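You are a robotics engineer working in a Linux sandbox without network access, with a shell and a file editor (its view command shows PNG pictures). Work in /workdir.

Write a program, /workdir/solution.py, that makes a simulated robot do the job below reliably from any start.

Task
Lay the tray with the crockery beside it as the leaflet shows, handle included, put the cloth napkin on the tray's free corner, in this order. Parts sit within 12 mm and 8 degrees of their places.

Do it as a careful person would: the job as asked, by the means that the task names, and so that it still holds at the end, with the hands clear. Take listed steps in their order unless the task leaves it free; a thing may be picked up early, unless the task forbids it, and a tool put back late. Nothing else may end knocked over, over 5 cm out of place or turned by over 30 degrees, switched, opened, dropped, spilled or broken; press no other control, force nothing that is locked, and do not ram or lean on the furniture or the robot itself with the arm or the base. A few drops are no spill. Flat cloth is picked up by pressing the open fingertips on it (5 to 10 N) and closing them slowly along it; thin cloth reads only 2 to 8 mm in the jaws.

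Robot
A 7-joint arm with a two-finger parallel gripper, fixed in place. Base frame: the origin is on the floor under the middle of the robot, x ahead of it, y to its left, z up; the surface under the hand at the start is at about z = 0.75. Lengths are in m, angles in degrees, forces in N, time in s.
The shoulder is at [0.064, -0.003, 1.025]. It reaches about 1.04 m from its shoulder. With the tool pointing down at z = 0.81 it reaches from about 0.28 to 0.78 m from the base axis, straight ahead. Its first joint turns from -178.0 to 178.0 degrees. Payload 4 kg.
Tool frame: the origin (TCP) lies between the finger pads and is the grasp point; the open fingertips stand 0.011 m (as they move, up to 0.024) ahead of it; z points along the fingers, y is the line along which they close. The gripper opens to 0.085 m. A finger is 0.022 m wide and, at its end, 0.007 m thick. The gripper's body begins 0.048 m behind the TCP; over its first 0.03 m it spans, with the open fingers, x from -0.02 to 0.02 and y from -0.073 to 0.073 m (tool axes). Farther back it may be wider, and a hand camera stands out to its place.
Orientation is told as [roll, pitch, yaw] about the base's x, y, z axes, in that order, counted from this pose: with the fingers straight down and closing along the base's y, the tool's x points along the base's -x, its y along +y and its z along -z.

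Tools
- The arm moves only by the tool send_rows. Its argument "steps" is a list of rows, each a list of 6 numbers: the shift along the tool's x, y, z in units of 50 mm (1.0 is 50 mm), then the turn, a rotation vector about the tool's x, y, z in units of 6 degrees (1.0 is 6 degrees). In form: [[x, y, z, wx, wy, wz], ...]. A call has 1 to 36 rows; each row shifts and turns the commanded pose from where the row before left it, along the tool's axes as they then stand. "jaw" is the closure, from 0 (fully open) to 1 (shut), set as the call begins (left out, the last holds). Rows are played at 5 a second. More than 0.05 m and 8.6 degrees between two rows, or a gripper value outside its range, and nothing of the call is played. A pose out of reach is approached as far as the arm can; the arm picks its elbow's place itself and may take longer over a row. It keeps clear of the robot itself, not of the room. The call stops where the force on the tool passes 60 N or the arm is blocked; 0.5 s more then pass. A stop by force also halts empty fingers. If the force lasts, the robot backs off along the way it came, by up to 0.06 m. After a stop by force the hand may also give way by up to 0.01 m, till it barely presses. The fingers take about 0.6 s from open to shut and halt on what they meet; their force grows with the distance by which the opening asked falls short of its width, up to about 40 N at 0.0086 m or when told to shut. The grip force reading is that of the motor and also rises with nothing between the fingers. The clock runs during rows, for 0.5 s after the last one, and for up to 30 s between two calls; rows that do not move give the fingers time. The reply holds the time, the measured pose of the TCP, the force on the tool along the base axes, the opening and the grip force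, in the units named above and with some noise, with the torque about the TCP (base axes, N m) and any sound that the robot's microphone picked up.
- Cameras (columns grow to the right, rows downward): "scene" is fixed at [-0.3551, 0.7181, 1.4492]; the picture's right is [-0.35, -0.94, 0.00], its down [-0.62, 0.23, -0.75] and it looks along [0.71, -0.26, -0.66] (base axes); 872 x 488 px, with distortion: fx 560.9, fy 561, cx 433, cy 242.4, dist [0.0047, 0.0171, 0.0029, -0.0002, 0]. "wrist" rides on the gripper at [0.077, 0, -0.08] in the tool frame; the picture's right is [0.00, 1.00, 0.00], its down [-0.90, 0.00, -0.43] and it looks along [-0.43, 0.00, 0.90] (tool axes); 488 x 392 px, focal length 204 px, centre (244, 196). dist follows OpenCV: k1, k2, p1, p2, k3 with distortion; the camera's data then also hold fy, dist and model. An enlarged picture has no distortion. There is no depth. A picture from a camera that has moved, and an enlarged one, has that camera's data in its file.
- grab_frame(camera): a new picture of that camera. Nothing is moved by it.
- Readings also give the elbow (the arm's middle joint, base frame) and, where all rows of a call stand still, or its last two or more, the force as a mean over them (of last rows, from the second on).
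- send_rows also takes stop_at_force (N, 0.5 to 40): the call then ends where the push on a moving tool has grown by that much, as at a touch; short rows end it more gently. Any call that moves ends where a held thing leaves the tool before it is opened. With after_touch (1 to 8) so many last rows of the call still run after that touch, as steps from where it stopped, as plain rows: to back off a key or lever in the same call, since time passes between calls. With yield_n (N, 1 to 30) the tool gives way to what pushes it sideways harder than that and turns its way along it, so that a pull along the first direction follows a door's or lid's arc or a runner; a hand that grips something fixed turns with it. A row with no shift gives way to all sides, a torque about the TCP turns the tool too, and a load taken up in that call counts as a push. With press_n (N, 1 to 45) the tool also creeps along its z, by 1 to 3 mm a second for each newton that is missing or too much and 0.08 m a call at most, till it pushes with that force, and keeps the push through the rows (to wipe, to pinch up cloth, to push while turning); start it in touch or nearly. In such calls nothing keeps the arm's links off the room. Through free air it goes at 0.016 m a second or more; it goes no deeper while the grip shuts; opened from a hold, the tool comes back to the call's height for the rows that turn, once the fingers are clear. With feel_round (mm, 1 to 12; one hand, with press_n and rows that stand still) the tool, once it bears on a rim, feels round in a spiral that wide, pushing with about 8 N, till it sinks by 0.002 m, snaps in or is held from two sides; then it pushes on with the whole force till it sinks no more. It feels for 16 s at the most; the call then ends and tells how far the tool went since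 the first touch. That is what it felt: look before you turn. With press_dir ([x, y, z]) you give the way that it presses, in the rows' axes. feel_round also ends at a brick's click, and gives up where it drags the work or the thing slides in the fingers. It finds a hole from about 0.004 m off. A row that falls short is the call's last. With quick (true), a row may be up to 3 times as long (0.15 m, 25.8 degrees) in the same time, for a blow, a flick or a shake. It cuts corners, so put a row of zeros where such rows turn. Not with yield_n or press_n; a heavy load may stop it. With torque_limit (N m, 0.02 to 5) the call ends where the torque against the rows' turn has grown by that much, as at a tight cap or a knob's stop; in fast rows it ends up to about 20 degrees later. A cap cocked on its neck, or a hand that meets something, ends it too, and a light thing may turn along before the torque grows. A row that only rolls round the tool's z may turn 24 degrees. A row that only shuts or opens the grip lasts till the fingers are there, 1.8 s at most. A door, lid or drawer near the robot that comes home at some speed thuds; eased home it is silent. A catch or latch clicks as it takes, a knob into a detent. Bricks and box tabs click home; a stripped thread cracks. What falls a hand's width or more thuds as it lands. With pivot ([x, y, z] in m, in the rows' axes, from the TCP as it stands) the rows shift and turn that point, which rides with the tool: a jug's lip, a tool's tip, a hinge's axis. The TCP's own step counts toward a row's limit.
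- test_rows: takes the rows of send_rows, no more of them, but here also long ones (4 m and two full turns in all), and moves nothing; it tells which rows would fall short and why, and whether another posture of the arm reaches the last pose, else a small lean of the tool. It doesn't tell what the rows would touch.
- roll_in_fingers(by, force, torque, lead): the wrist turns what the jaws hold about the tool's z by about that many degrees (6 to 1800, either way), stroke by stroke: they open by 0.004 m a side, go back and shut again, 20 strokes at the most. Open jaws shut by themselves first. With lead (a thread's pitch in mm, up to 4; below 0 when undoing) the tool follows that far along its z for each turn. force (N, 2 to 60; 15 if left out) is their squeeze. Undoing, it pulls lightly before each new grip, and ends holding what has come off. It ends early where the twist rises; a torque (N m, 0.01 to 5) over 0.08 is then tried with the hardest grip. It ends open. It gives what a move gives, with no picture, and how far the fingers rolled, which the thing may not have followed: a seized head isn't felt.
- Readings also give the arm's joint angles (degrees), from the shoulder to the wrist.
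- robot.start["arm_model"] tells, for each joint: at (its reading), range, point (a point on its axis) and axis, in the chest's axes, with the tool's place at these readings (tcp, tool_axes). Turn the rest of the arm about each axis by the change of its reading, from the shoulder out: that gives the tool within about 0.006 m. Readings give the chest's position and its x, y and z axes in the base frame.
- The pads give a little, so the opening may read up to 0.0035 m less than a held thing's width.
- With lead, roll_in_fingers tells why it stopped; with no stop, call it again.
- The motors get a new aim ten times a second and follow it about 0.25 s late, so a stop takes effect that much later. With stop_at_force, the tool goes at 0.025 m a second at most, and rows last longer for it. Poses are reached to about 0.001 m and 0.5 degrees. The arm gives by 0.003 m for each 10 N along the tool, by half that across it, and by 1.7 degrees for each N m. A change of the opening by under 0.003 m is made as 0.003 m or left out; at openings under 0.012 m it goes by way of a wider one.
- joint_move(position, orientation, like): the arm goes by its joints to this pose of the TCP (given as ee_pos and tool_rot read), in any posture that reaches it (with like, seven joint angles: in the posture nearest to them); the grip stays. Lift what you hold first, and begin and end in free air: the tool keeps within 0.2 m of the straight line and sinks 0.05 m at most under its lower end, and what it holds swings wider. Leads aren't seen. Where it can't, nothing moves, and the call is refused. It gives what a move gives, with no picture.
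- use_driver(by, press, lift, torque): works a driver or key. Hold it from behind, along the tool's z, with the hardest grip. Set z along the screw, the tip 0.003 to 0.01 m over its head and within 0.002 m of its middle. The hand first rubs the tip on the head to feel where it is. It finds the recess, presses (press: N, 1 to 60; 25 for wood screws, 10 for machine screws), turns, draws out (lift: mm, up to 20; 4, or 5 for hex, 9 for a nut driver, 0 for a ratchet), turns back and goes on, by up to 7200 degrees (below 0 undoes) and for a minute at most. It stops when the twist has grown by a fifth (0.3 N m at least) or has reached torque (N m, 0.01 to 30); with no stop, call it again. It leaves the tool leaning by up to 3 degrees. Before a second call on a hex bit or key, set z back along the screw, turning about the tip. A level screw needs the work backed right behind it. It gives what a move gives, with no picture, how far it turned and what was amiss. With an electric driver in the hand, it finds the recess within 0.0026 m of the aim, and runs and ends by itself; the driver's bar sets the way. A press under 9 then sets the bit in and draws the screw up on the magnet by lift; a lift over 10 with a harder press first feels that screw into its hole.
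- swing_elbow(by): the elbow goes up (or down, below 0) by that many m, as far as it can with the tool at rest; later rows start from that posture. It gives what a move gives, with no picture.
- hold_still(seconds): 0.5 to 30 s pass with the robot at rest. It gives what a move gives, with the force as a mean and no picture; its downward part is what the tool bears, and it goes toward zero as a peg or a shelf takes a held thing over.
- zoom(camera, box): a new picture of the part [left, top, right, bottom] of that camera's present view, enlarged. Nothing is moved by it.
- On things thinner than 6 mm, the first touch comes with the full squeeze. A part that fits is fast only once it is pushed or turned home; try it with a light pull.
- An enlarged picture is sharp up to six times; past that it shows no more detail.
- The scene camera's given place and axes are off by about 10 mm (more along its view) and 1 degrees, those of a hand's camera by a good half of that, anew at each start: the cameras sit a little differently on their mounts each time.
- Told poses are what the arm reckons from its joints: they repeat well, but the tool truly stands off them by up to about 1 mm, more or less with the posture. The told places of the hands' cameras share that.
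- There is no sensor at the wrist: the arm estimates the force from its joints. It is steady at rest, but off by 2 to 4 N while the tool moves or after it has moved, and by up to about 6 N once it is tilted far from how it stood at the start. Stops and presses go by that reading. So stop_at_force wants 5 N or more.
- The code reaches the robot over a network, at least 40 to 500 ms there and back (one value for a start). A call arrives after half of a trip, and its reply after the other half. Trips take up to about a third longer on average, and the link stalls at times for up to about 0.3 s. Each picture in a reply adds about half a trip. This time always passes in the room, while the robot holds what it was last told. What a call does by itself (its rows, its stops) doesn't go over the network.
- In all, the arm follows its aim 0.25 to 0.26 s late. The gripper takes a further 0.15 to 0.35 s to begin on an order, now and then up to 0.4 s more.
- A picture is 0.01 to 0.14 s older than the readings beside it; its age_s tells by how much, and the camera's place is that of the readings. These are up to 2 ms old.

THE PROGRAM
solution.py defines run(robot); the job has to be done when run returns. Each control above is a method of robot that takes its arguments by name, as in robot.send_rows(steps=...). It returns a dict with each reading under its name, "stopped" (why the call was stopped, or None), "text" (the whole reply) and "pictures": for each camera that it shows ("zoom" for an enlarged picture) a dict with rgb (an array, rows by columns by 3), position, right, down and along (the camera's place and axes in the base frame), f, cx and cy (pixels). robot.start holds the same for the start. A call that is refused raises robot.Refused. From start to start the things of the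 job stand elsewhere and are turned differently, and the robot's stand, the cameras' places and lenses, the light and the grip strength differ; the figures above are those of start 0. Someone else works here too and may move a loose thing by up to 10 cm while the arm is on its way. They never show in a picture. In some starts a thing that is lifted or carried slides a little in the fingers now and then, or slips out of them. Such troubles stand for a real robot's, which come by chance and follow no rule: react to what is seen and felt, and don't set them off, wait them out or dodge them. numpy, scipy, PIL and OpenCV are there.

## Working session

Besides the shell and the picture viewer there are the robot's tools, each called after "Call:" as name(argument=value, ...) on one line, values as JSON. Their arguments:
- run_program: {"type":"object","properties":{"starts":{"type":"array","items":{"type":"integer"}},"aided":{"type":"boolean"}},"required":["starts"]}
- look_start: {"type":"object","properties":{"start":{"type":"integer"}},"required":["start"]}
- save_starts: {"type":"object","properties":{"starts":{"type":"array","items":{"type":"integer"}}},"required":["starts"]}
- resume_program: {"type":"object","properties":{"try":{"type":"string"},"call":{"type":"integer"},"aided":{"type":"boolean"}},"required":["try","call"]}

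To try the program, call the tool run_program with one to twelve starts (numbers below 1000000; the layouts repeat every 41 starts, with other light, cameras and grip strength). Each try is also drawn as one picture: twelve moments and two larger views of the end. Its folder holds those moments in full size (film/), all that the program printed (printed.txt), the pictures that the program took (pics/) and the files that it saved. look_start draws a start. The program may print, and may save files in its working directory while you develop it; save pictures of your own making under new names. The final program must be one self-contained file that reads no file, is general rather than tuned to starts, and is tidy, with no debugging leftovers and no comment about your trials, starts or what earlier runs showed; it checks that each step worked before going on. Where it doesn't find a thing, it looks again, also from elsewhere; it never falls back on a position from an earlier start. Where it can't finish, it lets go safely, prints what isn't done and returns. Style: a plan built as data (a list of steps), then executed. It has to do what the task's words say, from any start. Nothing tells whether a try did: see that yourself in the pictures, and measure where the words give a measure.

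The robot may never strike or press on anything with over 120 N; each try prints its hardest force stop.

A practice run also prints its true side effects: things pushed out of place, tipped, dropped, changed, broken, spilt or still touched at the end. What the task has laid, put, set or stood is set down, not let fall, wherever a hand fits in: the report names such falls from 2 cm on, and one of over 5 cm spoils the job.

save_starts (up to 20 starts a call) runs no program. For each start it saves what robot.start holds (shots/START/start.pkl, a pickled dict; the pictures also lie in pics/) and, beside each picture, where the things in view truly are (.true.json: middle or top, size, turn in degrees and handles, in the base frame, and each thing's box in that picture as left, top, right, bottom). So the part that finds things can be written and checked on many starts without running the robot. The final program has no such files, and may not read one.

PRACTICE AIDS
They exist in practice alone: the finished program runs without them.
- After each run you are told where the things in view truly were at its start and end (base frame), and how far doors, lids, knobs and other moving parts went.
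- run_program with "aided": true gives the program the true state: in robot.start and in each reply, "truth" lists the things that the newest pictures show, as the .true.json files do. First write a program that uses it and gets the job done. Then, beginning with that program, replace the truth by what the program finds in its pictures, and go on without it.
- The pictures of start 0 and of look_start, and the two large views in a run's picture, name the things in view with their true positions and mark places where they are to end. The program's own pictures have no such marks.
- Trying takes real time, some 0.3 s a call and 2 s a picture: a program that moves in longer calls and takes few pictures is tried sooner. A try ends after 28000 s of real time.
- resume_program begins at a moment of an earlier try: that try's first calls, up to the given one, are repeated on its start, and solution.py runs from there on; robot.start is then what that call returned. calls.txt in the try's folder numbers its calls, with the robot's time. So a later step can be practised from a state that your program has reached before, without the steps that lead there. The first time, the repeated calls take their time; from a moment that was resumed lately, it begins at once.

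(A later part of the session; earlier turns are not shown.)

View /workdir/runs/023_start14/film.png

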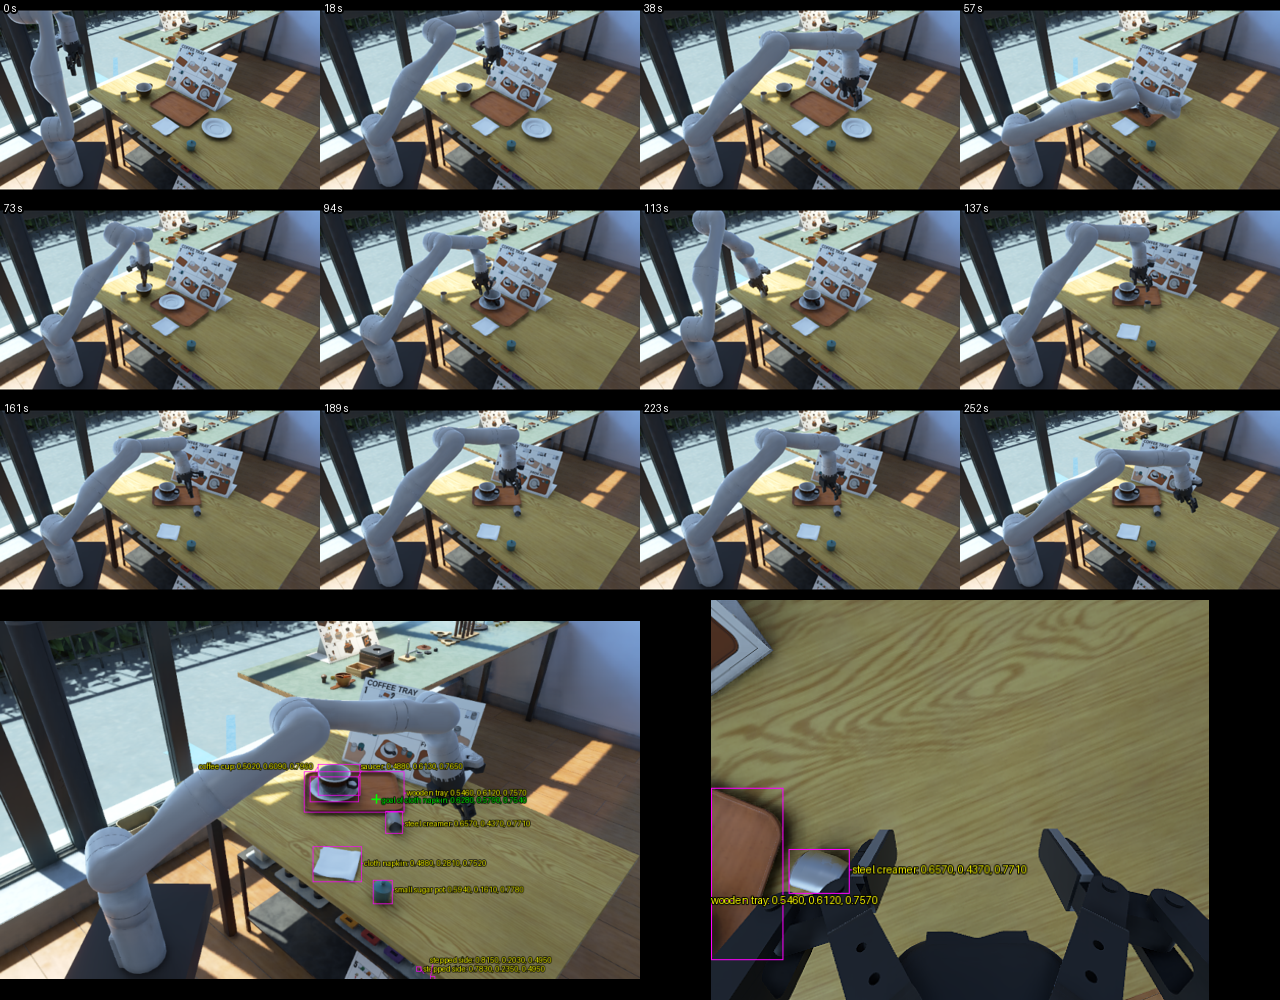

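```bash
cd /workdir && wc -l src/*.py && cat src/a_head.py src/b_motion.py
```

```text
  177 src/a_head.py
  155 src/a_head0.py
   70 src/arm0.py
  327 src/b_motion.py
  286 src/b_motion0.py
  236 src/c_eyes.py
   16 src/c_truth.py
  189 src/d_eyes.py
  128 src/d_job0.py
   13 src/e1.py
  262 src/e_job.py
   38 src/x_drop.py
   49 src/x_nap.py
   81 src/z_dev.py
 2027 total
"""Lay the coffee tray as its leaflet shows, then put the napkin on the free corner.

Lengths are in metres and angles in degrees. The tray's axes are x to the right and
y towards the leaflet, as the robot faces it.
"""
import itertools
from dataclasses import dataclass, field

import cv2
import numpy as np
from scipy.ndimage import map_coordinates
from scipy.optimize import least_squares
from scipy.spatial.transform import Rotation

# ------------------------------------------------------------------ the job as data

PLAN = [
    ("survey", "table"),
    ("locate", "sugar pot", "napkin", "creamer", "cup"),
    ("lay", "saucer"),
    ("lay", "cup"),
    ("lay", "creamer"),
    ("lay", "sugar pot"),
    ("check", "saucer", "cup", "creamer", "sugar pot"),
    ("lay", "napkin"),
    ("check", "saucer", "cup", "creamer", "sugar pot"),
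    ("withdraw", "hand"),
]

# The leaflet's view from above: x, y and the way that the handle or spout points.
LEAFLET = {
    "saucer": (-0.0575, 0.0, None),
    "cup": (-0.0575, 0.0, -20.0),
    "creamer": (0.056, 0.069, 180.0),
    "sugar pot": (0.110, 0.069, None),
}
FREE_CORNER = (0.083, -0.032, None)
# How far and how much turned a piece may measure: when just laid, and at the most.
SNUG, PASSABLE = (0.0045, 3.5), (0.009, 6.0)
NAPKIN_SLACK = 0.005
ATTEMPTS = 9

# Radius and height of each piece of crockery.
SIZES = {
    "saucer": (0.0775, 0.023),
    "cup": (0.052, 0.069),
    "creamer": (0.0215, 0.054),
    "sugar pot": (0.023, 0.056),
}
POTS = ("creamer", "sugar pot")
LOOSE = (*SIZES, "napkin")
TABLE = 0.75
TRAY_HALF, TRAY_CORNER, TRAY_RIM, TRAY_FLOOR = np.array([0.153, 0.111]), 0.032, 0.015, 0.004
WELL = 0.007                      # the saucer's well, over its foot
NAPKIN_HALF, NAPKIN_HEIGHT = 0.056, 0.011
LEAFLET_HALF, LEAFLET_HEIGHT, LEAFLET_LEAN = 0.21, 0.265, 27.0


class Unfinished(Exception):
    """A step that could not be done."""


# ------------------------------------------------------------------------ geometry

UP = np.array([0.0, 0.0, 1.0])
FINGERS_DOWN = np.diag([-1.0, 1.0, -1.0])
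norm = np.linalg.norm


def heading(angle):
    angle = np.radians(angle)
    return np.stack([np.cos(angle), np.sin(angle), np.zeros_like(angle)], axis=-1)


def bearing(v):
    return np.degrees(np.arctan2(v[..., 1], v[..., 0]))


def spin(angle):
    c, s, _ = heading(angle)
    return np.array([[c, -s, 0.0], [s, c, 0.0], [0.0, 0.0, 1.0]])


def tilt(lean):
    """The turn that raises the side to which a level vector points, by its length in degrees."""
    return cv2.Rodrigues(np.radians([lean[1], -lean[0], 0.0]))[0]


def wrap(angle, period=360.0):
    return (angle + period / 2) % period - period / 2


def apart(a, b):
    """The level distance between two points."""
    return norm((a - b)[..., :2], axis=-1)


def box_distance(points, half, corner=0.0):
    """The signed level distance from a rounded rectangle round the origin."""
    q = np.abs(points[..., :2]) - half + corner
    return norm(np.maximum(q, 0), axis=-1) + np.minimum(q.max(axis=-1), 0) - corner


@dataclass
class Spot:
    """Where a thing stands: the middle of its foot, its turn and a level vector for its lean."""
    p: np.ndarray
    yaw: float = 0.0
    lean: np.ndarray = field(default_factory=lambda: np.zeros(3))

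    def __post_init__(self):
        self.axes = tilt(self.lean) @ spin(self.yaw)

    def at(self, points):
        return self.p + np.asarray(points) @ self.axes.T

    def local(self, points):
        return (points - self.p) @ self.axes


@dataclass
class Pose:
    """The tool's place, its yaw (not wrapped) and a level vector for its lean."""
    p: np.ndarray
    yaw: float
    lean: np.ndarray = field(default_factory=lambda: np.zeros(3))

    def __post_init__(self):
        self.axes = tilt(self.lean) @ spin(self.yaw) @ FINGERS_DOWN
        self.ahead = self.axes[:, 2]

    @staticmethod
    def with_axes(p, axes, near_yaw):
        ahead = axes[:, 2]
        lean = heading(bearing(ahead)) * np.degrees(np.arctan2(norm(ahead[:2]), -ahead[2]))
        yaw = -bearing(Pose(p, 0.0, lean).axes.T @ axes[:, 0])
        return Pose(p, near_yaw + wrap(yaw - near_yaw), lean)

    @staticmethod
    def read(reading, near_yaw):
        turn = Rotation.from_euler("xyz", reading["tool_rot"], degrees=True).as_matrix()
        return Pose.with_axes(np.array(reading["ee_pos"], float), turn @ FINGERS_DOWN, near_yaw)

    def shifted(self, by):
        return Pose(self.p + by, self.yaw, self.lean)

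    def raised_to(self, z):
        return self.shifted(UP * max(z - self.p[2], 0.0))

    def towards(self, other, t):
        return Pose(self.p + (other.p - self.p) * t, self.yaw + (other.yaw - self.yaw) * t,
                    self.lean + (other.lean - self.lean) * t)

    def carried(self, source, target, turn):
        """This pose, after the thing it holds went from source to target and turned."""
        return Pose(target + spin(turn) @ (self.p - source), self.yaw + turn,
                    spin(turn) @ self.lean)

    def tipped(self, foot, lean):
        """This pose, after the thing it holds was tipped about its foot."""
        return Pose.with_axes(foot + tilt(lean) @ (self.p - foot), tilt(lean) @ self.axes, self.yaw)

    def put(self, spheres):
        """Spheres given in the tool's axes, in the base frame."""
        return np.c_[self.p + spheres[:, :3] @ self.axes.T, spheres[:, 3]]


def split(poses, step, turn):
    """The path through the poses, in small steps."""
    path = [poses[0]]
    for a, b in itertools.pairwise(poses):
        angle = abs(b.yaw - a.yaw) + norm(b.lean - a.lean)
        n = int(np.ceil(max(norm(b.p - a.p) / step, angle / turn, 1)))
        path += [a.towards(b, (k + 1) / n) for k in range(n)]
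    return path


# ------------------------------------------------------------------------- the arm

FULL_OPEN = 0.085
UPPER_ARM, FOREARM, HAND = 0.421, 0.314, 0.3095
CAMERA_IN_TOOL = np.array([0.077, 0.0, -0.08])
TRAVEL_HEIGHT = TABLE + 0.14


def fingertip(opening):
    """How far the fingertips stand ahead of the TCP; they swing forward as they shut."""
    return np.sqrt(0.0571 ** 2 - (opening / 2 - 0.0049) ** 2) - 0.032


def hand_spheres(opening):
    """Spheres (x, y, z, radius in the tool's axes) that fill fingers, camera and wrist."""
    tip, half, part = fingertip(opening), opening / 2, opening / FULL_OPEN
    finger = [(half + 0.0035 + back / 14, tip - back, 0.0036 + back / 14)
              for back in (0.003, 0.011, 0.02, 0.03)]
    joint = np.array([half + 0.024, tip - 0.05, 0.008])
    knuckle = np.array([0.055 + 0.009 * part, -0.064 - 0.024 * part, 0.009])
    finger += [(half + 0.012, tip - 0.042, 0.008), (half + 0.008, tip - 0.056, 0.009)]
    finger += [joint + (knuckle - joint) * t for t in np.linspace(0, 1, 5)]
    spheres = [(x, side * y, z, r) for y, z, r in finger for side in (-1, 1)
               for x in (-0.0075, 0.0075)]
    spheres += [(0, 0, -0.08, 0.033), (0, 0, -0.11, 0.04), (0.082, 0, -0.09, 0.024)]
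    spheres += [(0.058, y, -0.155, 0.024) for y in (-0.028, 0, 0.028)]
    spheres += [(0, 0, -back, 0.046) for back in (0.15, 0.19, 0.23, 0.27, 0.31)]
    return np.array(spheres)


def jaw_spheres(opening):
    """Spheres that fill the gap between the fingertips."""
    return np.array([(x, y, fingertip(opening) - 0.004, 0.004) for x in (-0.007, 0.007)
                     for y in np.linspace(-0.5, 0.5, 7) * opening])


class Arm:
    """Moves the tool, and tells how well the joints would bear a pose."""

    def __init__(self, robot):
        self.robot = robot
        self.reading = start = robot.start
        self.shoulder = np.array(start["chest position"]) + start["arm_model"]["point"][1]
        outwards = bearing(np.array(start["ee_pos"]) - self.shoulder)
        self.pose = Pose.read(start, start["joint angles"][6] - 180 + outwards)

    @property
    def width(self):
        return self.reading["gripper_width"]

    def is_at(self, pose):
        return norm(self.pose.p - pose.p) < 0.006 and norm(self.pose.axes - pose.axes) < 0.08

    def twist(self, pose):
        """The last joint's angle, roughly: 0 with the camera on the far side."""
        return pose.yaw + 180 - bearing(pose.p - self.shoulder)

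    def untwisted(self, pose):
        """The same pose, with the yaw that the last joint can give."""
        twist = self.twist(pose)
        return Pose(pose.p, pose.yaw - twist + wrap(twist), pose.lean)

    def strain(self, pose):
        """0 for an easy pose, more near a joint's end, infinite beyond it."""
        wrist = pose.p - HAND * pose.ahead - self.shoulder
        reach, twist = norm(wrist), abs(self.twist(pose))
        if not 0.27 < reach < 0.729 or twist > 168:
            return np.inf
        dip = np.arccos((reach ** 2 + FOREARM ** 2 - UPPER_ARM ** 2) / (2 * reach * FOREARM))
        slope = np.arcsin(wrist[2] / reach) - dip
        forearm = heading(bearing(wrist)) * np.cos(slope) + UP * np.sin(slope)
        bend = np.degrees(np.arccos(np.clip(forearm @ pose.ahead, -1, 1)))
        if bend > 114:
            return np.inf
        excess = [(reach - 0.69) / 0.025, (0.38 - reach) / 0.06, (twist - 110) / 50,
                  (bend - 100) / 10]
        return float(np.sum(np.maximum(excess, 0) ** 2))

    @staticmethod
    def rows(path):
        rows = []
        for a, b in itertools.pairwise(path):
            turn = Rotation.from_matrix(a.axes.T @ b.axes).as_rotvec(degrees=True)
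            rows.append(np.r_[a.axes.T @ (b.p - a.p) / 0.05, turn / 6].tolist())
        return rows

    def can_follow(self, poses):
        rows = self.rows(split([self.pose, *poses], 0.3, 45))
        return len(rows) > 36 or "would fall short" not in self.robot.test_rows(steps=rows)

    def send(self, rows, yaw, opening=None, **options):
        if opening is not None:
            options["jaw"] = float(np.clip(1 - opening / FULL_OPEN, 0, 1))
        self.reading = self.robot.send_rows(steps=rows, **options)
        self.pose = Pose.read(self.reading, yaw)
        return not self.reading["stopped"]

    def go(self, *poses, step=0.04, turn=8.0, **options):
        """Go through the poses; False if the move was stopped on the way."""
        path = split([self.pose, *poses], step, turn)
        for k in range(0, len(path) - 1, 36):
            part = path[k:k + 37]
            before = self.reading["joint angles"][6] - self.pose.yaw
            arrived = self.send(self.rows(part), part[-1].yaw, **options)
            if not arrived:
                self.pose = Pose.read(self.reading, self.reading["joint angles"][6] - before)
                return False
        return True

    def swing(self, pose):
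        """Go to a high pose by the joints, and arrive with the elbow up."""
        turn = Rotation.from_matrix(pose.axes @ FINGERS_DOWN).as_euler("xyz", degrees=True)
        like = [bearing(pose.p - self.shoulder), 30, 0, 70, 0, 70, self.twist(pose)]
        try:
            self.reading = self.robot.joint_move(position=pose.p.tolist(), orientation=turn.tolist(),
                                                 like=np.array(like).tolist())
        except self.robot.Refused:
            return self.go(pose)
        self.pose = Pose.read(self.reading, pose.yaw)
        return not self.reading["stopped"]

    def stay(self, rows=3, **options):
        """Stand still while the fingers move or the tool presses."""
        return self.send([[0.0] * 6] * rows, self.pose.yaw, **options)


def pose_to_view(arm, point, height, twist=0):
    """An easy pose with the hand's camera at that height over the point, or nearly over it."""
    way = bearing(point - arm.shoulder)
    options = []
    for short, lean in itertools.product((0, 0.03, 0.06, 0.1, 0.15), (8, 14, 20, 26, 32)):
        pose = Pose(point + UP * height - heading(way) * short, way - 180 + twist, heading(way) * lean)
        pose = pose.shifted(-pose.axes @ CAMERA_IN_TOOL)
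        options.append((arm.strain(pose) + (lean / 15) ** 2 + short / 0.005, pose))
    return min(options, key=lambda option: option[0])[1]


# ----------------------------------------------------------------------- clearance

def clearance(spheres, things):
    """The least gap between the spheres and the things."""
    points, gaps = spheres[:, :3], [np.full(len(spheres), 1.0)]

    def prism(level, top):
        return np.hypot(np.maximum(level, 0), np.maximum(top, 0)) \
            + np.minimum(np.maximum(level, top), 0)

    for name, spot in things.items():
        q = spot.local(points)
        x, y, z = q.T
        if name in SIZES:
            radius, height = SIZES[name]
            gaps.append(prism(np.hypot(x, y) - radius, z - height))
        if name == "cup":
            gaps.append(prism(np.hypot(x - 0.066, y) - 0.016, z - 0.065))
        elif name == "tray":
            rim = np.abs(box_distance(q, TRAY_HALF, TRAY_CORNER) + 0.004) - 0.004
            gaps.append(prism(rim, z - TRAY_RIM))
        elif name == "napkin":
            gaps.append(prism(box_distance(q, NAPKIN_HALF), z - NAPKIN_HEIGHT))
        elif name == "leaflet":
            cos, sin, _ = heading(LEAFLET_LEAN)
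            gaps.append(np.max([z * sin - y * cos, np.abs(x) - LEAFLET_HALF,
                                z - LEAFLET_HEIGHT, y - 0.2], axis=0))
    return float(np.min(np.min(gaps, axis=0) - spheres[:, 3]))


def find_route(arm, start, end, spheres, things, margin=0.012):
    """The shortest clear way for the spheres from start to end, as poses, or None."""
    margin = min(margin, *(clearance(pose.put(spheres), things) - 0.002 for pose in (start, end)))
    middle = (start.p + end.p) / 2
    offsets = np.arange(-0.3, 0.301, 0.05)
    vias = [middle + (x, y, 0) for x in offsets for y in offsets]
    vias.sort(key=lambda via: norm(via - start.p) + norm(via - end.p))
    for via in vias:
        there, rest = norm(via - start.p), norm(via - end.p)
        bend = start.towards(end, (there + 1e-6) / (there + rest + 2e-6))
        route = [bend.shifted((via - bend.p) * (1, 1, 0)), end]
        path = split([start, *route], 0.015, 10)[1:]
        if clearance(np.vstack([pose.put(spheres) for pose in path]), things) >= margin \
                and all(np.isfinite(arm.strain(pose)) for pose in path):
            return route
    return None


# -------------------------------------------------------------------------- grasps

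@dataclass
class Grasp:
    pose: Pose
    opening: float        # of the fingers, going in and letting go
    standoff: float       # how far back along the fingers the way in begins
    cost: float = 0.0
    sag: float = 0.0      # how far the lifted thing hangs below its place in the hand

    def entry(self, pose):
        return pose.shifted(-self.standoff * pose.ahead)


def with_tips_at(tips, yaw, lean, opening):
    pose = Pose(tips, yaw, lean)
    return pose.shifted(-fingertip(opening) * pose.ahead)


def saucer_grasps(spot):
    """A leaning pinch on the rim, with one finger slid under it."""
    opening, depth, rim_slope = 0.02, 0.018, 21
    for way, lean, side in itertools.product(range(0, 360, 15), (56, 50, 44), (-90, 90)):
        cos, sin, _ = heading(lean)
        height = (opening / 2 + 0.007) * sin + 0.0015
        tips = spot.p - heading(way) * (0.0765 - depth * sin) + UP * height
        pose = with_tips_at(tips, way + side, heading(way) * lean, opening)
        sag = 0.108 * np.sin(np.radians(90 - lean - rim_slope))
        yield Grasp(pose, opening, 0.03, (56 - lean) / 6, sag)


def cup_grasps(spot):
    """A pinch on the wall from above, away from the handle."""
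    for off, lean, side in itertools.product(range(-135, 136, 15), (0, -10, 10, -18, 18, -26, 26),
                                             (-90, 90)):
        way = spot.yaw + off
        rim = Pose(spot.p - heading(way) * 0.0485 + UP * SIZES["cup"][1], way + side,
                   heading(way) * 8 + heading(way + 90) * lean)
        yield Grasp(rim.shifted(-0.002 * rim.ahead), 0.032, 0.045,
                    (lean / 18) ** 2 + (off / 200) ** 2)


def body_grasps(spot):
    """A grasp round the body of a small pot, which leans best about the closing line."""
    for way, lean, cant in itertools.product(range(0, 360, 15), (0, -10, 10, -18, 18, -26, 26),
                                             (0, -8, 8)):
        tips = spot.p + UP * (0.015 + 0.011 * np.sin(np.radians(abs(lean))))
        pose = Pose(tips + UP * 0.01, way, heading(way) * lean + heading(way + 90) * cant)
        pose = pose.shifted((0.01 - fingertip(0.045)) * pose.ahead)
        yield Grasp(pose, 0.064, 0.06, (lean / 18) ** 2 + (cant / 7) ** 2)


def napkin_grasps(spot, openings=(0.075, 0.045)):
    """Fingertips on the cloth, best wide apart: then the flaps left hanging cannot tuck under."""
    ring = heading(np.arange(0, 360, 45))
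    places = [np.zeros(3), *ring * 0.018, *ring * 0.032]
    for opening, way, place in itertools.product(openings, range(0, 360, 30), places):
        pose = with_tips_at(spot.at(place + UP * 0.002), spot.yaw + way, np.zeros(3), opening)
        cost = 6 * (way % 180 != 0) + 4 * (way % 90 != 0) + 12 * (opening < 0.07) + 900 * norm(place)
        yield Grasp(pose, opening, 0.03, cost, 0.055)


GRASPS = {"saucer": saucer_grasps, "cup": cup_grasps, "creamer": body_grasps,
          "sugar pot": body_grasps, "napkin": napkin_grasps}
# The opening that is asked to hold each thing, and the least and the most that the jaws then read.
# Jaws that lose a pot stay too wide to catch it by its knob or rim.
GRIPS = {"saucer": (0.0, 0.002, 0.014), "cup": (0.0, 0.002, 0.014), "napkin": (0.0, 0.0018, 0.02),
         "creamer": (0.03, 0.035, 0.049), "sugar pot": (0.034, 0.038, 0.052)}


def held_spheres(name, spot, grasp):
    """The outline of a held thing, as small spheres in the tool's axes."""
    ring = heading(np.arange(0, 360, 15.0))
    radius, height = SIZES.get(name, (0.04, 0.02))
    foot = ring * min(radius, 0.04) - UP * grasp.sag
    points = np.vstack([foot, ring * radius + UP * (height / 2 - grasp.sag / 2),
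                        ring * radius + UP * height])
    if name == "cup":
        points = np.vstack([points, [(0.081, y, z) for y in (-0.01, 0.01) for z in (0.03, 0.06)]])
    points = (spot.at(points) - grasp.pose.p) @ grasp.pose.axes
    return np.c_[points, np.zeros(len(points))]


@dataclass
class Move:
    """One pick and place: the grasp, the way through the air, and the pose that sets down."""
    grasp: Grasp
    route: list
    place: Pose


def plan_move(arm, name, grasps, target, turns, things):
    """The easiest way to bring a thing to the target; turns lists (turn, cost) to choose from."""
    spot = things[name]
    others = {other: place for other, place in things.items() if other != name}

    def cost(grasp, pose, foot):
        entry = grasp.entry(pose)
        strain = max(arm.strain(pose), arm.strain(entry.raised_to(TRAVEL_HEIGHT)))
        if np.isinf(strain):
            return strain
        spheres = np.vstack([hand_spheres(grasp.opening), jaw_spheres(grasp.opening)])
        spheres = np.vstack([pose.put(spheres), entry.put(spheres)])
        gap = clearance(spheres, others)
        if gap <= 0 or np.min(spheres[:, 2] - spheres[:, 3]) < foot[2] - 0.002:
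            return np.inf
        return strain + (max(0.015 - gap, 0) / 0.007) ** 2 + 3000 * max(0.003 - gap, 0)

    def upright(grasp):
        return grasp.pose.tipped(spot.p, -spot.lean)

    options = []
    for grasp in grasps:
        grasp.pose = arm.untwisted(grasp.pose.tipped(spot.p, spot.lean))
        grasp.cost += cost(grasp, grasp.pose, spot.p)
        if np.isfinite(grasp.cost):
            options += [(grasp.cost + extra, grasp, turn) for turn, extra in turns]
    options.sort(key=lambda option: option[0])

    ranked = []
    for so_far, grasp, turn in options:
        if len(ranked) == 25 and so_far >= ranked[-1][0]:
            break
        place = upright(grasp).carried(spot.p, target, turn)
        total = so_far + cost(grasp, place, target)
        if np.isfinite(total):
            ranked = sorted([*ranked, (total, grasp, place)], key=lambda entry: entry[0])[:25]

    low = {"saucer": 0.038, "cup": 0.046}.get(name, 0.028)
    for height in (low, 0.1):
        for _, grasp, place in ranked[::1 if height == low else 3]:
            top = max(TABLE + height, spot.p[2] + 0.015, target[2] + 0.012) + grasp.sag
            lifted = upright(grasp).shifted(UP * (top - spot.p[2]))
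            over = place.shifted(UP * (top - target[2]))
            spheres = np.vstack([hand_spheres(GRIPS[name][2]), held_spheres(name, spot, grasp)])
            route = find_route(arm, lifted, over, spheres, others, 0.008)
            hover = grasp.entry(grasp.pose).raised_to(TRAVEL_HEIGHT)
            if route and arm.can_follow([hover, grasp.pose, lifted, *route, place]):
                return Move(grasp, [lifted, *route], place)
    raise Unfinished(f"no clear way to move the {name}")
```

```bash
cd /workdir && cat src/e_job.py
```

```text
# ------------------------------------------------------------------------- the job

# Views in the tray's axes: x, y, the camera's height and the wrist's twist.
SURVEY_VIEWS = [(0.1, -0.06, 0.36, -90), (0.0, -0.06, 0.4, 0), (-0.1, -0.06, 0.36, 90)]
LOOKOUTS = [(0.0, 0.0), (-0.27, -0.03), (0.27, -0.03), (0.0, -0.15), (-0.38, -0.15), (0.38, -0.15),
            (-0.3, 0.08), (0.3, 0.08)]


class Job:
    def __init__(self, robot):
        self.arm = Arm(robot)
        self.eyes = Eyes(robot, self.arm)
        self.things = self.eyes.things

    # -- getting about

    def travel(self, goal, opening=FULL_OPEN):
        """Go up, across above the crockery and down to the goal, with an empty hand."""
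        arm = self.arm
        for height in TRAVEL_HEIGHT + np.array([0, 0.08, 0.16]):
            start, end = arm.pose.raised_to(height), goal.raised_to(height)
            route = find_route(arm, start, end, hand_spheres(FULL_OPEN), self.things)
            if route:
                break
        else:
            raise Unfinished("no clear way for the hand")
        risen = arm.is_at(start) or arm.go(start, step=0.03)
        if not (risen and arm.go(*route, opening=opening)
                and (arm.is_at(goal) or arm.go(goal, step=0.02))):
            raise Unfinished("the arm was stopped on its way")

    def look_down(self, point, height):
        self.travel(pose_to_view(self.arm, np.r_[point[:2], TABLE], height))
        picture = self.eyes.wide()
        self.eyes.watch(picture)
        return picture

    # -- finding things

    def survey(self, _):
        """Find the tray, the leaflet and the loose things, and learn how the hand's camera sits."""
        arm, eyes = self.arm, self.eyes
        ahead = bearing(arm.pose.p)
        for turn in (None, 0, 50, -50, 100, -100):
            if turn is not None:
                arm.swing(pose_to_view(arm, heading(wrap(ahead + turn)) * 0.45 + UP * TABLE, 0.44))
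            if not (eyes.find_tray([eyes.scene()]) or eyes.find_tray([eyes.wide()])):
                continue
            pictures = []
            for x, y, height, twist in SURVEY_VIEWS:
                pose = pose_to_view(arm, self.things["tray"].at((x, y, 0)), height, twist)
                if arm.go(pose) if pictures else arm.swing(pose):
                    pictures.append(eyes.wide())
            if len(pictures) < len(SURVEY_VIEWS) or not eyes.find_tray(pictures):
                continue
            for slack in (0.009, 0.004):
                pictures = eyes.learn_seat(pictures, ["tray"], slack)
            if eyes.follow_tray(pictures, 0) and eyes.find_leaflet(pictures):
                for name in LOOSE:
                    spot = eyes.search(pictures, name)
                    if spot is not None:
                        self.things[name] = spot
                pictures = eyes.learn_seat(pictures, ["tray", "saucer", "cup", "creamer"])
                eyes.follow_tray(pictures, 0)
                return
        raise Unfinished("the tray with its leaflet was not found")

    def find(self, name):
        """Measure a thing from straight above; where it is not there, look from elsewhere."""
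        eyes, height = self.eyes, 0.31 if name in ("saucer", "cup") else 0.25
        points = [self.things[name].p] if name in self.things else []
        for point in points + [self.things["tray"].at((x, y, 0)) for x, y in LOOKOUTS]:
            for _ in range(3):
                picture = self.look_down(point, height)
                spot = eyes.search([picture], name)
                if spot is None:
                    break
                if apart(spot.p, point) < 0.03:
                    exact = eyes.measure([eyes.enlarged(picture, name, spot)], name, spot)
                    if exact is None and name in SIZES:
                        exact = self.look_round(name, spot)
                    if exact is not None:
                        self.things[name] = exact
                        return exact
                point = spot.p
        raise Unfinished(f"the {name} was not found standing on the table or the tray")

    def look_round(self, name, rough):
        """Measure a piece of crockery from three places, since it may rest aslant on a rim."""
        pictures = []
        for side in (0, -0.06, 0.06):
            wide = self.look_down(rough.p + heading(bearing(rough.p) + 90) * side, 0.28)
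            pictures.append(self.eyes.enlarged(wide, name, rough))
        return self.eyes.measure(pictures, name, rough)

    def locate(self, *names):
        """Make sure of these things before anything is carried past them."""
        for name in names:
            self.find(name)

    # -- laying

    def goal(self, name):
        """Where the thing's foot belongs, and the way that it is to point."""
        tray = self.things["tray"]
        x, y, way = LEAFLET.get(name, FREE_CORNER)
        target = self.things["saucer"].p + UP * WELL if name == "cup" else tray.at((x, y, TRAY_FLOOR))
        return target, None if way is None else tray.yaw + way

    def in_place(self, name, spot, limits):
        target, way = self.goal(name)
        distance, angle = (NAPKIN_SLACK + limits[0], 0) if name == "napkin" else limits
        turned = way is not None and abs(wrap(way - spot.yaw)) > angle
        return apart(spot.p, target) < distance and not turned and not spot.lean.any()

    def turns(self, name, spot, way):
        """The turns that a move may give the thing, each with its cost."""
        if name == "napkin":
            turn = wrap(self.things["tray"].yaw - spot.yaw, 90)
            return [(turn, 0), (turn - 90, 8), (turn + 90, 8)]
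        if way is None:
            return [(turn, (turn / 90) ** 2) for turn in range(-135, 136, 15)]
        turn = wrap(way - spot.yaw)
        parts = [(turn * part, 12 - 6 * part) for part in (0.7, 0.5, 0.3, 0) if abs(turn) > 30]
        return [(turn, 0), (turn - np.sign(turn) * 360, 2), *parts]

    def lay(self, name, limits=SNUG):
        """Move the thing until it measures in its place."""
        for attempt in range(ATTEMPTS + 1):
            spot = self.find(name)
            if self.in_place(name, spot, limits if attempt < 4 else PASSABLE):
                return
            if attempt == ATTEMPTS or name == "saucer" and "cup" in self.things \
                    and self.eyes.over_saucer(self.things["cup"].p):
                break
            if name in SIZES and self.eyes.on_tray(spot.p, SIZES[name][0]) and not spot.lean.any():
                self.things[name] = self.look_round(name, spot) or spot
            self.bring(name)
        raise Unfinished(f"the {name} is not in its place")

    def bring(self, name):
        """Try once to bring the thing to its place, and note where it should be then."""
        arm, spot, (target, way) = self.arm, self.things[name], self.goal(name)
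        sliding = name == "napkin" and self.eyes.on_tray(spot.p) and apart(spot.p, target) < 0.09
        grasps = GRASPS[name](spot)
        if sliding:
            grasps = [grasp for grasp in napkin_grasps(spot, (0.04, 0.02))
                      if self.eyes.on_tray(grasp.pose.p)]
        move = plan_move(arm, name, grasps, target, self.turns(name, spot, way), self.things)
        if not self.approach(name, move.grasp):
            return
        if sliding:
            self.slide(move)
        elif not self.pick(name, move.grasp):
            return
        elif not self.carry(name, move):
            target = spot.p + (arm.pose.p - move.grasp.entry(move.grasp.pose).p) * (1, 1, 0)
        self.things[name] = Spot(target, spot.yaw + arm.pose.yaw - move.grasp.pose.yaw)

    def check(self, *names):
        for name in names:
            self.lay(name, PASSABLE)

    def withdraw(self, _):
        self.travel(pose_to_view(self.arm, self.things["tray"].at((0, -0.12, 0)), 0.35))

    # -- handling

    def holds(self, name):
        return self.arm.width > GRIPS[name][1]

    def holds_firmly(self, name, width):
        """Whether the jaws hold the thing, and it has not levered them apart from that width."""
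        if self.arm.width > width + 0.002:
            self.arm.stay()
        return self.holds(name) and self.arm.width <= width + 0.002

    def approach(self, name, grasp):
        """Bring the open fingers before the thing; False if it is seen to be gone."""
        entry = grasp.entry(grasp.pose)
        self.travel(entry, grasp.opening)
        return self.arm.is_at(entry) and self.eyes.still_there(name)

    def press_cloth(self, grasp, force):
        self.arm.go(grasp.pose.shifted(-UP * 0.004), step=0.005, stop_at_force=5)
        self.arm.stay(press_n=force)

    def slide(self, move):
        """Shift the napkin under the fingertips, which does not gather it."""
        arm = self.arm
        self.press_cloth(move.grasp, 5)
        there = move.place.shifted(UP * (arm.pose.p[2] - move.place.p[2]))
        arm.go(there, step=0.003, turn=2, press_n=5)
        arm.go(move.grasp.entry(arm.pose), step=0.01)

    def pick(self, name, grasp):
        """Take hold of the thing; False if it is felt not to be between the fingers."""
        arm, (shut, _, most) = self.arm, GRIPS[name]
        if name == "napkin":
            self.press_cloth(grasp, 7)
            for opening in np.linspace(grasp.opening, shut, 6)[1:]:
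                arm.stay(2, opening=opening, press_n=7)
        elif arm.go(grasp.pose, step=0.005, stop_at_force=10):
            arm.stay(4, opening=shut)
        else:
            arm.go(grasp.entry(grasp.pose), step=0.01)
            return False
        if self.holds(name) and arm.width < most:
            return True
        self.let_go(name, grasp)
        return False

    def carry(self, name, move):
        """Bring the held thing to its place and set it down; False if it ended elsewhere."""
        arm, width, (lifted, *way) = self.arm, self.arm.width, move.route
        arrived = arm.go(lifted, step=0.01) and self.holds_firmly(name, width) \
            and arm.go(*way, step=0.016, turn=5) and self.holds(name) and arm.is_at(way[-1])
        if arrived:
            self.set_down(name, move.place)
        elif self.holds(name):
            level = min(move.grasp.pose.p[2], move.place.p[2])
            self.set_down(name, arm.pose.shifted(UP * (level - arm.pose.p[2])))
        self.let_go(name, move.grasp)
        return arrived

    def set_down(self, name, place):
        """Lower the held thing until it is borne."""
        arm = self.arm
        if name == "saucer":
            # It hangs aslant and levels out only after its foot has touched.
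            arm.go(place.shifted(UP * 0.002), step=0.005, stop_at_force=20)
        elif name == "napkin":
            arm.go(place, step=0.004, stop_at_force=6)
        else:
            for force in (6, 10):
                arm.go(place.shifted(-UP * 0.003), step=0.004, stop_at_force=force)
                if arm.pose.p[2] < place.p[2] + 0.004 or not self.holds(name):
                    break

    def let_go(self, name, grasp):
        arm = self.arm
        if name == "napkin" and self.holds(name):
            # Opening under a light press spreads the gathered cloth out again.
            for opening in np.linspace(0.02, grasp.opening + 0.003, 5):
                arm.stay(3, opening=opening, press_n=4)
        else:
            arm.stay(4, opening=grasp.opening)
        arm.go(grasp.entry(arm.pose), step=0.01)


def run(robot):
    job = Job(robot)
    for done, (step, *names) in enumerate(PLAN):
        try:
            getattr(job, step)(*names)
        except (Unfinished, robot.Refused) as trouble:
            print(f"Stopped: {trouble}.")
            print("Not done:", "; ".join(f"{step} {', '.join(names)}" for step, *names in PLAN[done:]))
            return
    print("The tray is laid and the napkin lies on its free corner.")
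```

```bash
cd /workdir && cat src/c_eyes.py
```

```text
# ------------------------------------------------------------------------ pictures

def reseated(place, axes, by):
    """A camera's place and axes after a shift and a turn in its own axes."""
    return place + axes @ by[:3], axes @ cv2.Rodrigues(by[3:])[0]


class Picture:
    """A picture with its camera; what the hand's spheres hide counts as not seen."""

    def __init__(self, data, hand=(), seat=np.zeros(6)):
        self.source = data, hand
        axes = np.c_[data["right"], data["down"], data["along"]]
        self.place, self.axes = reseated(np.array(data["position"]), axes, seat)
        self.focal = np.array([data["f"], data.get("fy", data["f"])])
        self.centre = np.array([data["cx"], data["cy"]]) - 0.5
        self.dist = data.get("dist")
        self.logs = np.log(cv2.GaussianBlur(np.float32(data["rgb"]), (0, 0), 0.6) + 10)
        pixels = np.indices(self.logs.shape[:2])[::-1].transpose(1, 2, 0)
        rays = np.dstack([(pixels - self.centre) / self.focal, np.ones(pixels.shape[:2])])
        rays /= norm(rays, axis=-1, keepdims=True)
        for *middle, radius in hand:
            middle = (middle - self.place) @ self.axes
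            tangent = middle @ middle - (radius + 0.003) ** 2
            if tangent > 0 and middle[2] > 0:
                self.logs[rays @ middle > np.sqrt(tangent)] = np.nan

    def project(self, points):
        q = (points - self.place) @ self.axes
        flat = q[..., :2] / np.where(q[..., 2:] > 0.01, q[..., 2:], np.nan)
        if self.dist is not None:
            k1, k2, p1, p2, k3 = self.dist
            r2 = np.sum(flat ** 2, axis=-1, keepdims=True)
            skew = 2 * flat @ np.array([[p2], [p1]])
            flat = flat * (1 + r2 * (k1 + r2 * (k2 + r2 * k3)) + skew) + r2 * (p2, p1)
            flat = np.where(r2 < 2, flat, np.nan)
        return self.centre + self.focal * flat

    def shade(self, tint, points):
        """The tint's value at the points, NaN where they are not seen."""
        pixels = np.nan_to_num(self.project(points), nan=-9.0)
        return map_coordinates(self.logs @ np.float32(tint), [pixels[..., 1], pixels[..., 0]],
                               order=1, cval=np.nan)

    def grain(self, point):
        """The length that a pixel spans at the point."""
        return norm(point - self.place) / self.focal[0]


# ------------------------------------------------------------------------ outlines

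# Weights of log red, green and blue, in which shadows hardly show.
BROWN, PALE, TEAL, WHITE, DARK = (1, -1, 0), (-1, 0, 1), (-1, 1, 0), (-0.5, 0, 1), (-0.5, -0.5, 0)


class Outline:
    """A level line round a thing, across which a tint rises inwards by the contrast or more.

    The doubt is how much a fall in its place counts against a match.
    """

    def __init__(self, corners, height, tint, contrast, count=60, doubt=1.0):
        run = np.r_[0, np.cumsum(norm(np.diff(corners, axis=0), axis=1))]
        marks = np.linspace(0, run[-1], count + 1)
        ends = np.stack([np.interp(marks, run, axis) for axis in corners.T], axis=1)
        self.points = (ends[1:] + ends[:-1]) / 2 + UP * height
        self.normals = heading(bearing(np.diff(ends, axis=0)) - 90)
        self.height, self.tint, self.contrast, self.doubt = height, tint, contrast, doubt


def rounded(half, corner):
    way = heading(np.arange(0.5, 361))
    return np.sign(way) * (np.r_[np.broadcast_to(half, 2), 0] - corner) + corner * way


def circle(radius):
    return rounded(radius, radius)


def spouted(radius, spout):
    way = np.arange(-180.0, 181)
    return heading(way) * (radius + spout * np.exp(-(way[:, None] / 19) ** 2))


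def open_box(half, start, end):
    """Three sides of a box that is open at x = start."""
    return np.array([(start, -half, 0), (end, -half, 0), (end, half, 0), (start, half, 0)])


OUTLINES = {
    "tray": Outline(rounded(TRAY_HALF, TRAY_CORNER), 0.014, BROWN, 0.2, 120),
    "leaflet": Outline(open_box(LEAFLET_HALF, -0.02, 0) @ spin(-90).T, 0.001, WHITE, 0.25),
    "saucer": Outline(circle(0.079), 0.022, WHITE, 0.3),
    "cup": Outline(circle(0.0525), 0.0677, WHITE, 0.3),
    "creamer": Outline(circle(0.0197), 0.0545, PALE, 0.3, 36),
    "sugar pot": Outline(circle(0.0225), 0.042, TEAL, 0.3, 36),
    "napkin": Outline(rounded(0.056, 0.003), 0.005, WHITE, 0.3),
}
# White on white, the rim is a bright band; sunlight wipes out one of its edges or the other.
CUP_OVER_SAUCER = Outline(np.vstack([circle(0.0523), circle(0.048)[::-1]]), 0.0677, (2, -1, 0), 0.08,
                          120, 0.0)
CUP_HANDLE = Outline(open_box(0.0103, 0.057, 0.0755), 0.057, DARK, 0.3, 24)
CREAMER_RIM = Outline(spouted(0.0197, 0.0042), 0.0545, PALE, 0.3, 120)


def mean_shade(pictures, tint, points):
    views = np.array([picture.shade(tint, points) for picture in pictures])
    seen = np.isfinite(views).sum(axis=0)
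    return np.float32(np.nansum(views, axis=0) / np.where(seen, seen, np.nan))


def sweep(pictures, outline, around, half, turns=(0,), cell=0.002, barred=None):
    """The spot within half of around at which the outline shows best, and how well, up to 1."""
    border = int(norm(outline.points[:, :2], axis=1).max() / cell) + 4
    nx, ny = (np.broadcast_to(half, 2) / cell).astype(int)
    x, y = np.mgrid[-nx - border:nx + border + 1, -ny - border:ny + border + 1] * cell
    grid = around.at(np.dstack([x, y, np.full_like(x, outline.height)]))
    plan = mean_shade(pictures, outline.tint, grid) / outline.contrast
    middles = grid[border:-border, border:-border] - around.axes[:, 2] * outline.height
    allowed = True if barred is None else ~barred(middles)

    def shifted(by):
        i, j = border + np.rint(by[:2] / cell).astype(int)
        return plan[i:i + 2 * nx + 1, j:j + 2 * ny + 1]

    best = (around, 0.0)
    for turn in turns:
        total, count = np.zeros((2, *middles.shape[:2]), np.float32)
        for point, normal in zip(outline.points @ spin(turn).T, outline.normals @ spin(turn).T):
            step = shifted(point - 1.6 * cell * normal) - shifted(point + 1.6 * cell * normal)
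            known = np.isfinite(step)
            total += np.where(known, np.clip(step, -outline.doubt, 1), 0)
            count += known
        score = allowed * total / np.maximum(count, 0.75 * len(outline.points))
        peak = np.unravel_index(np.argmax(score + 0.2 * cv2.blur(score, (3, 3))), score.shape)
        if score[peak] > best[1]:
            best = (Spot(middles[peak], around.yaw + turn, around.lean), float(score[peak]))
    return best


def trace(picture, outline, spot, reach):
    """How far outwards of each of the outline's points its edge lies; NaN for no edge.

    The second answer tells which points are in view.
    """
    pace = picture.grain(spot.p) / 2
    count = int(reach / pace) + 2
    offsets = np.arange(-count - 3, count + 4) * pace
    lines = outline.points[:, None] + outline.normals[:, None] * offsets[:, None]
    profile = picture.shade(outline.tint, spot.at(lines))
    in_view = np.isfinite(profile[:, count - 1:count + 8]).all(axis=1)
    steps = np.nan_to_num(profile[:, :-6] - profile[:, 6:])
    peak = 1 + np.argmax(steps[:, 1:-1], axis=1)
    before, at, after = (steps[np.arange(len(steps)), peak + k] for k in (-1, 0, 1))
    edge = in_view & (at > outline.contrast / 2) & (at > before) & (at > after)
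    fraction = (before - after) / np.minimum(2 * (before + after - 2 * at), -1e-9)
    return np.where(edge, (peak + fraction - count) * pace, np.nan), in_view


def settle(pictures, outline, spot, turning=False, slack=0.001):
    """Fit the outline to its edges near the spot; also tells what share of it was found."""
    slopes = np.c_[outline.normals[:, :2], np.cross(outline.points, outline.normals)[:, 2] * turning,
                   np.ones(len(outline.points))]
    slopes = np.tile(slopes, (len(pictures), 1))
    damping = np.diag([0.05, 0.05, 1e-7, 0.05])
    for reach in (0.005, 0.003, 0.002):
        traces = [trace(picture, outline, spot, reach + slack) for picture in pictures]
        offsets, in_view = (np.concatenate(part) for part in zip(*traces))
        found = np.isfinite(offsets)
        offsets, weights = np.nan_to_num(offsets), found * 1.0
        for _ in range(6):
            change = np.linalg.solve(slopes.T * weights @ slopes + damping,
                                     slopes.T * weights @ offsets)
            misfit = np.abs(offsets - slopes @ change)
            weights = found / (1 + (2 * misfit / slack) ** 2)
        spot = Spot(spot.at((*change[:2], 0)), spot.yaw + np.degrees(change[2]), spot.lean)
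    share = np.sum(found & (misfit < slack)) / max(in_view.sum(), len(outline.points) / 2)
    return spot, share * (abs(change[3]) < 0.002 + slack)


def perch(pictures, outline, spot):
    """Fit a round rim's height and lean too, from several sides; also tells the share found."""
    def unpacked(guess):
        lean = np.r_[np.degrees(guess[3:]), 0]
        return Spot(guess[:3] - tilt(lean) @ UP * outline.height, spot.yaw, lean)

    def misfits(guess):
        frame, parts = unpacked(guess), []
        for picture, edges, radii in sightings:
            place, rays = frame.local(picture.place), (edges - picture.place) @ frame.axes
            parts.append(apart(place + rays * (outline.height - place[2]) / rays[:, 2:], 0) - radii)
        return np.concatenate(parts)

    guess = np.r_[spot.p + UP * outline.height, 0, 0]
    for reach in (0.008, 0.005, 0.003, 0.002, 0.002):
        sightings = []
        for picture in pictures:
            offsets, _ = trace(picture, outline, unpacked(guess), reach)
            found = np.isfinite(offsets)
            edges = unpacked(guess).at(outline.points + outline.normals * offsets[:, None])
            sightings.append((picture, edges[found], apart(outline.points[found], 0)))
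        if len(misfits(guess)) < len(outline.points):
            return spot, 0.0
        guess = least_squares(misfits, guess, loss="cauchy", f_scale=reach / 4, x_scale="jac").x
    share = np.sum(np.abs(misfits(guess)) < 0.001) / len(pictures) / len(outline.points)
    return unpacked(guess), share


def calibrate(pictures, things, seat, slack):
    """The hand camera's seat with which the things' edges agree best in all the pictures."""
    sightings = []
    for picture, (k, (name, spot)) in itertools.product(pictures, enumerate(things.items())):
        outline, turning = OUTLINES[name], name == "tray"
        spot, _ = sweep([picture], outline, spot, 8 * slack, cell=slack)
        spot, share = settle([picture], outline, spot, turning, slack)
        if share > 0.7:
            offsets, _ = trace(picture, outline, spot, slack)
            found = np.isfinite(offsets)
            edges = spot.at(outline.points + outline.normals * offsets[:, None])[found]
            sightings.append((picture, k, name, found, (edges - picture.place) @ picture.axes))

    def misfits(guess):
        parts = [(seat + guess[:6]) / (4, 4, 4, 6, 6, 6), guess[6:] / 100]
        for picture, k, name, found, rays in sightings:
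            outline, (x, y, turn) = OUTLINES[name], guess[6:].reshape(-1, 3)[k]
            spot = Spot(things[name].at((x, y, 0)), things[name].yaw + np.degrees(turn))
            place, axes = reseated(picture.place, picture.axes, guess[:6])
            rays = rays @ axes.T
            edges = spot.local(place + rays * (TABLE + outline.height - place[2]) / rays[:, 2:])
            parts.append(np.sum((edges - outline.points[found]) * outline.normals[found], axis=1))
        return np.concatenate(parts)

    start = np.zeros(6 + 3 * len(things))
    return seat + least_squares(misfits, start, loss="soft_l1", f_scale=0.0007, x_scale=0.003).x[:6]
```

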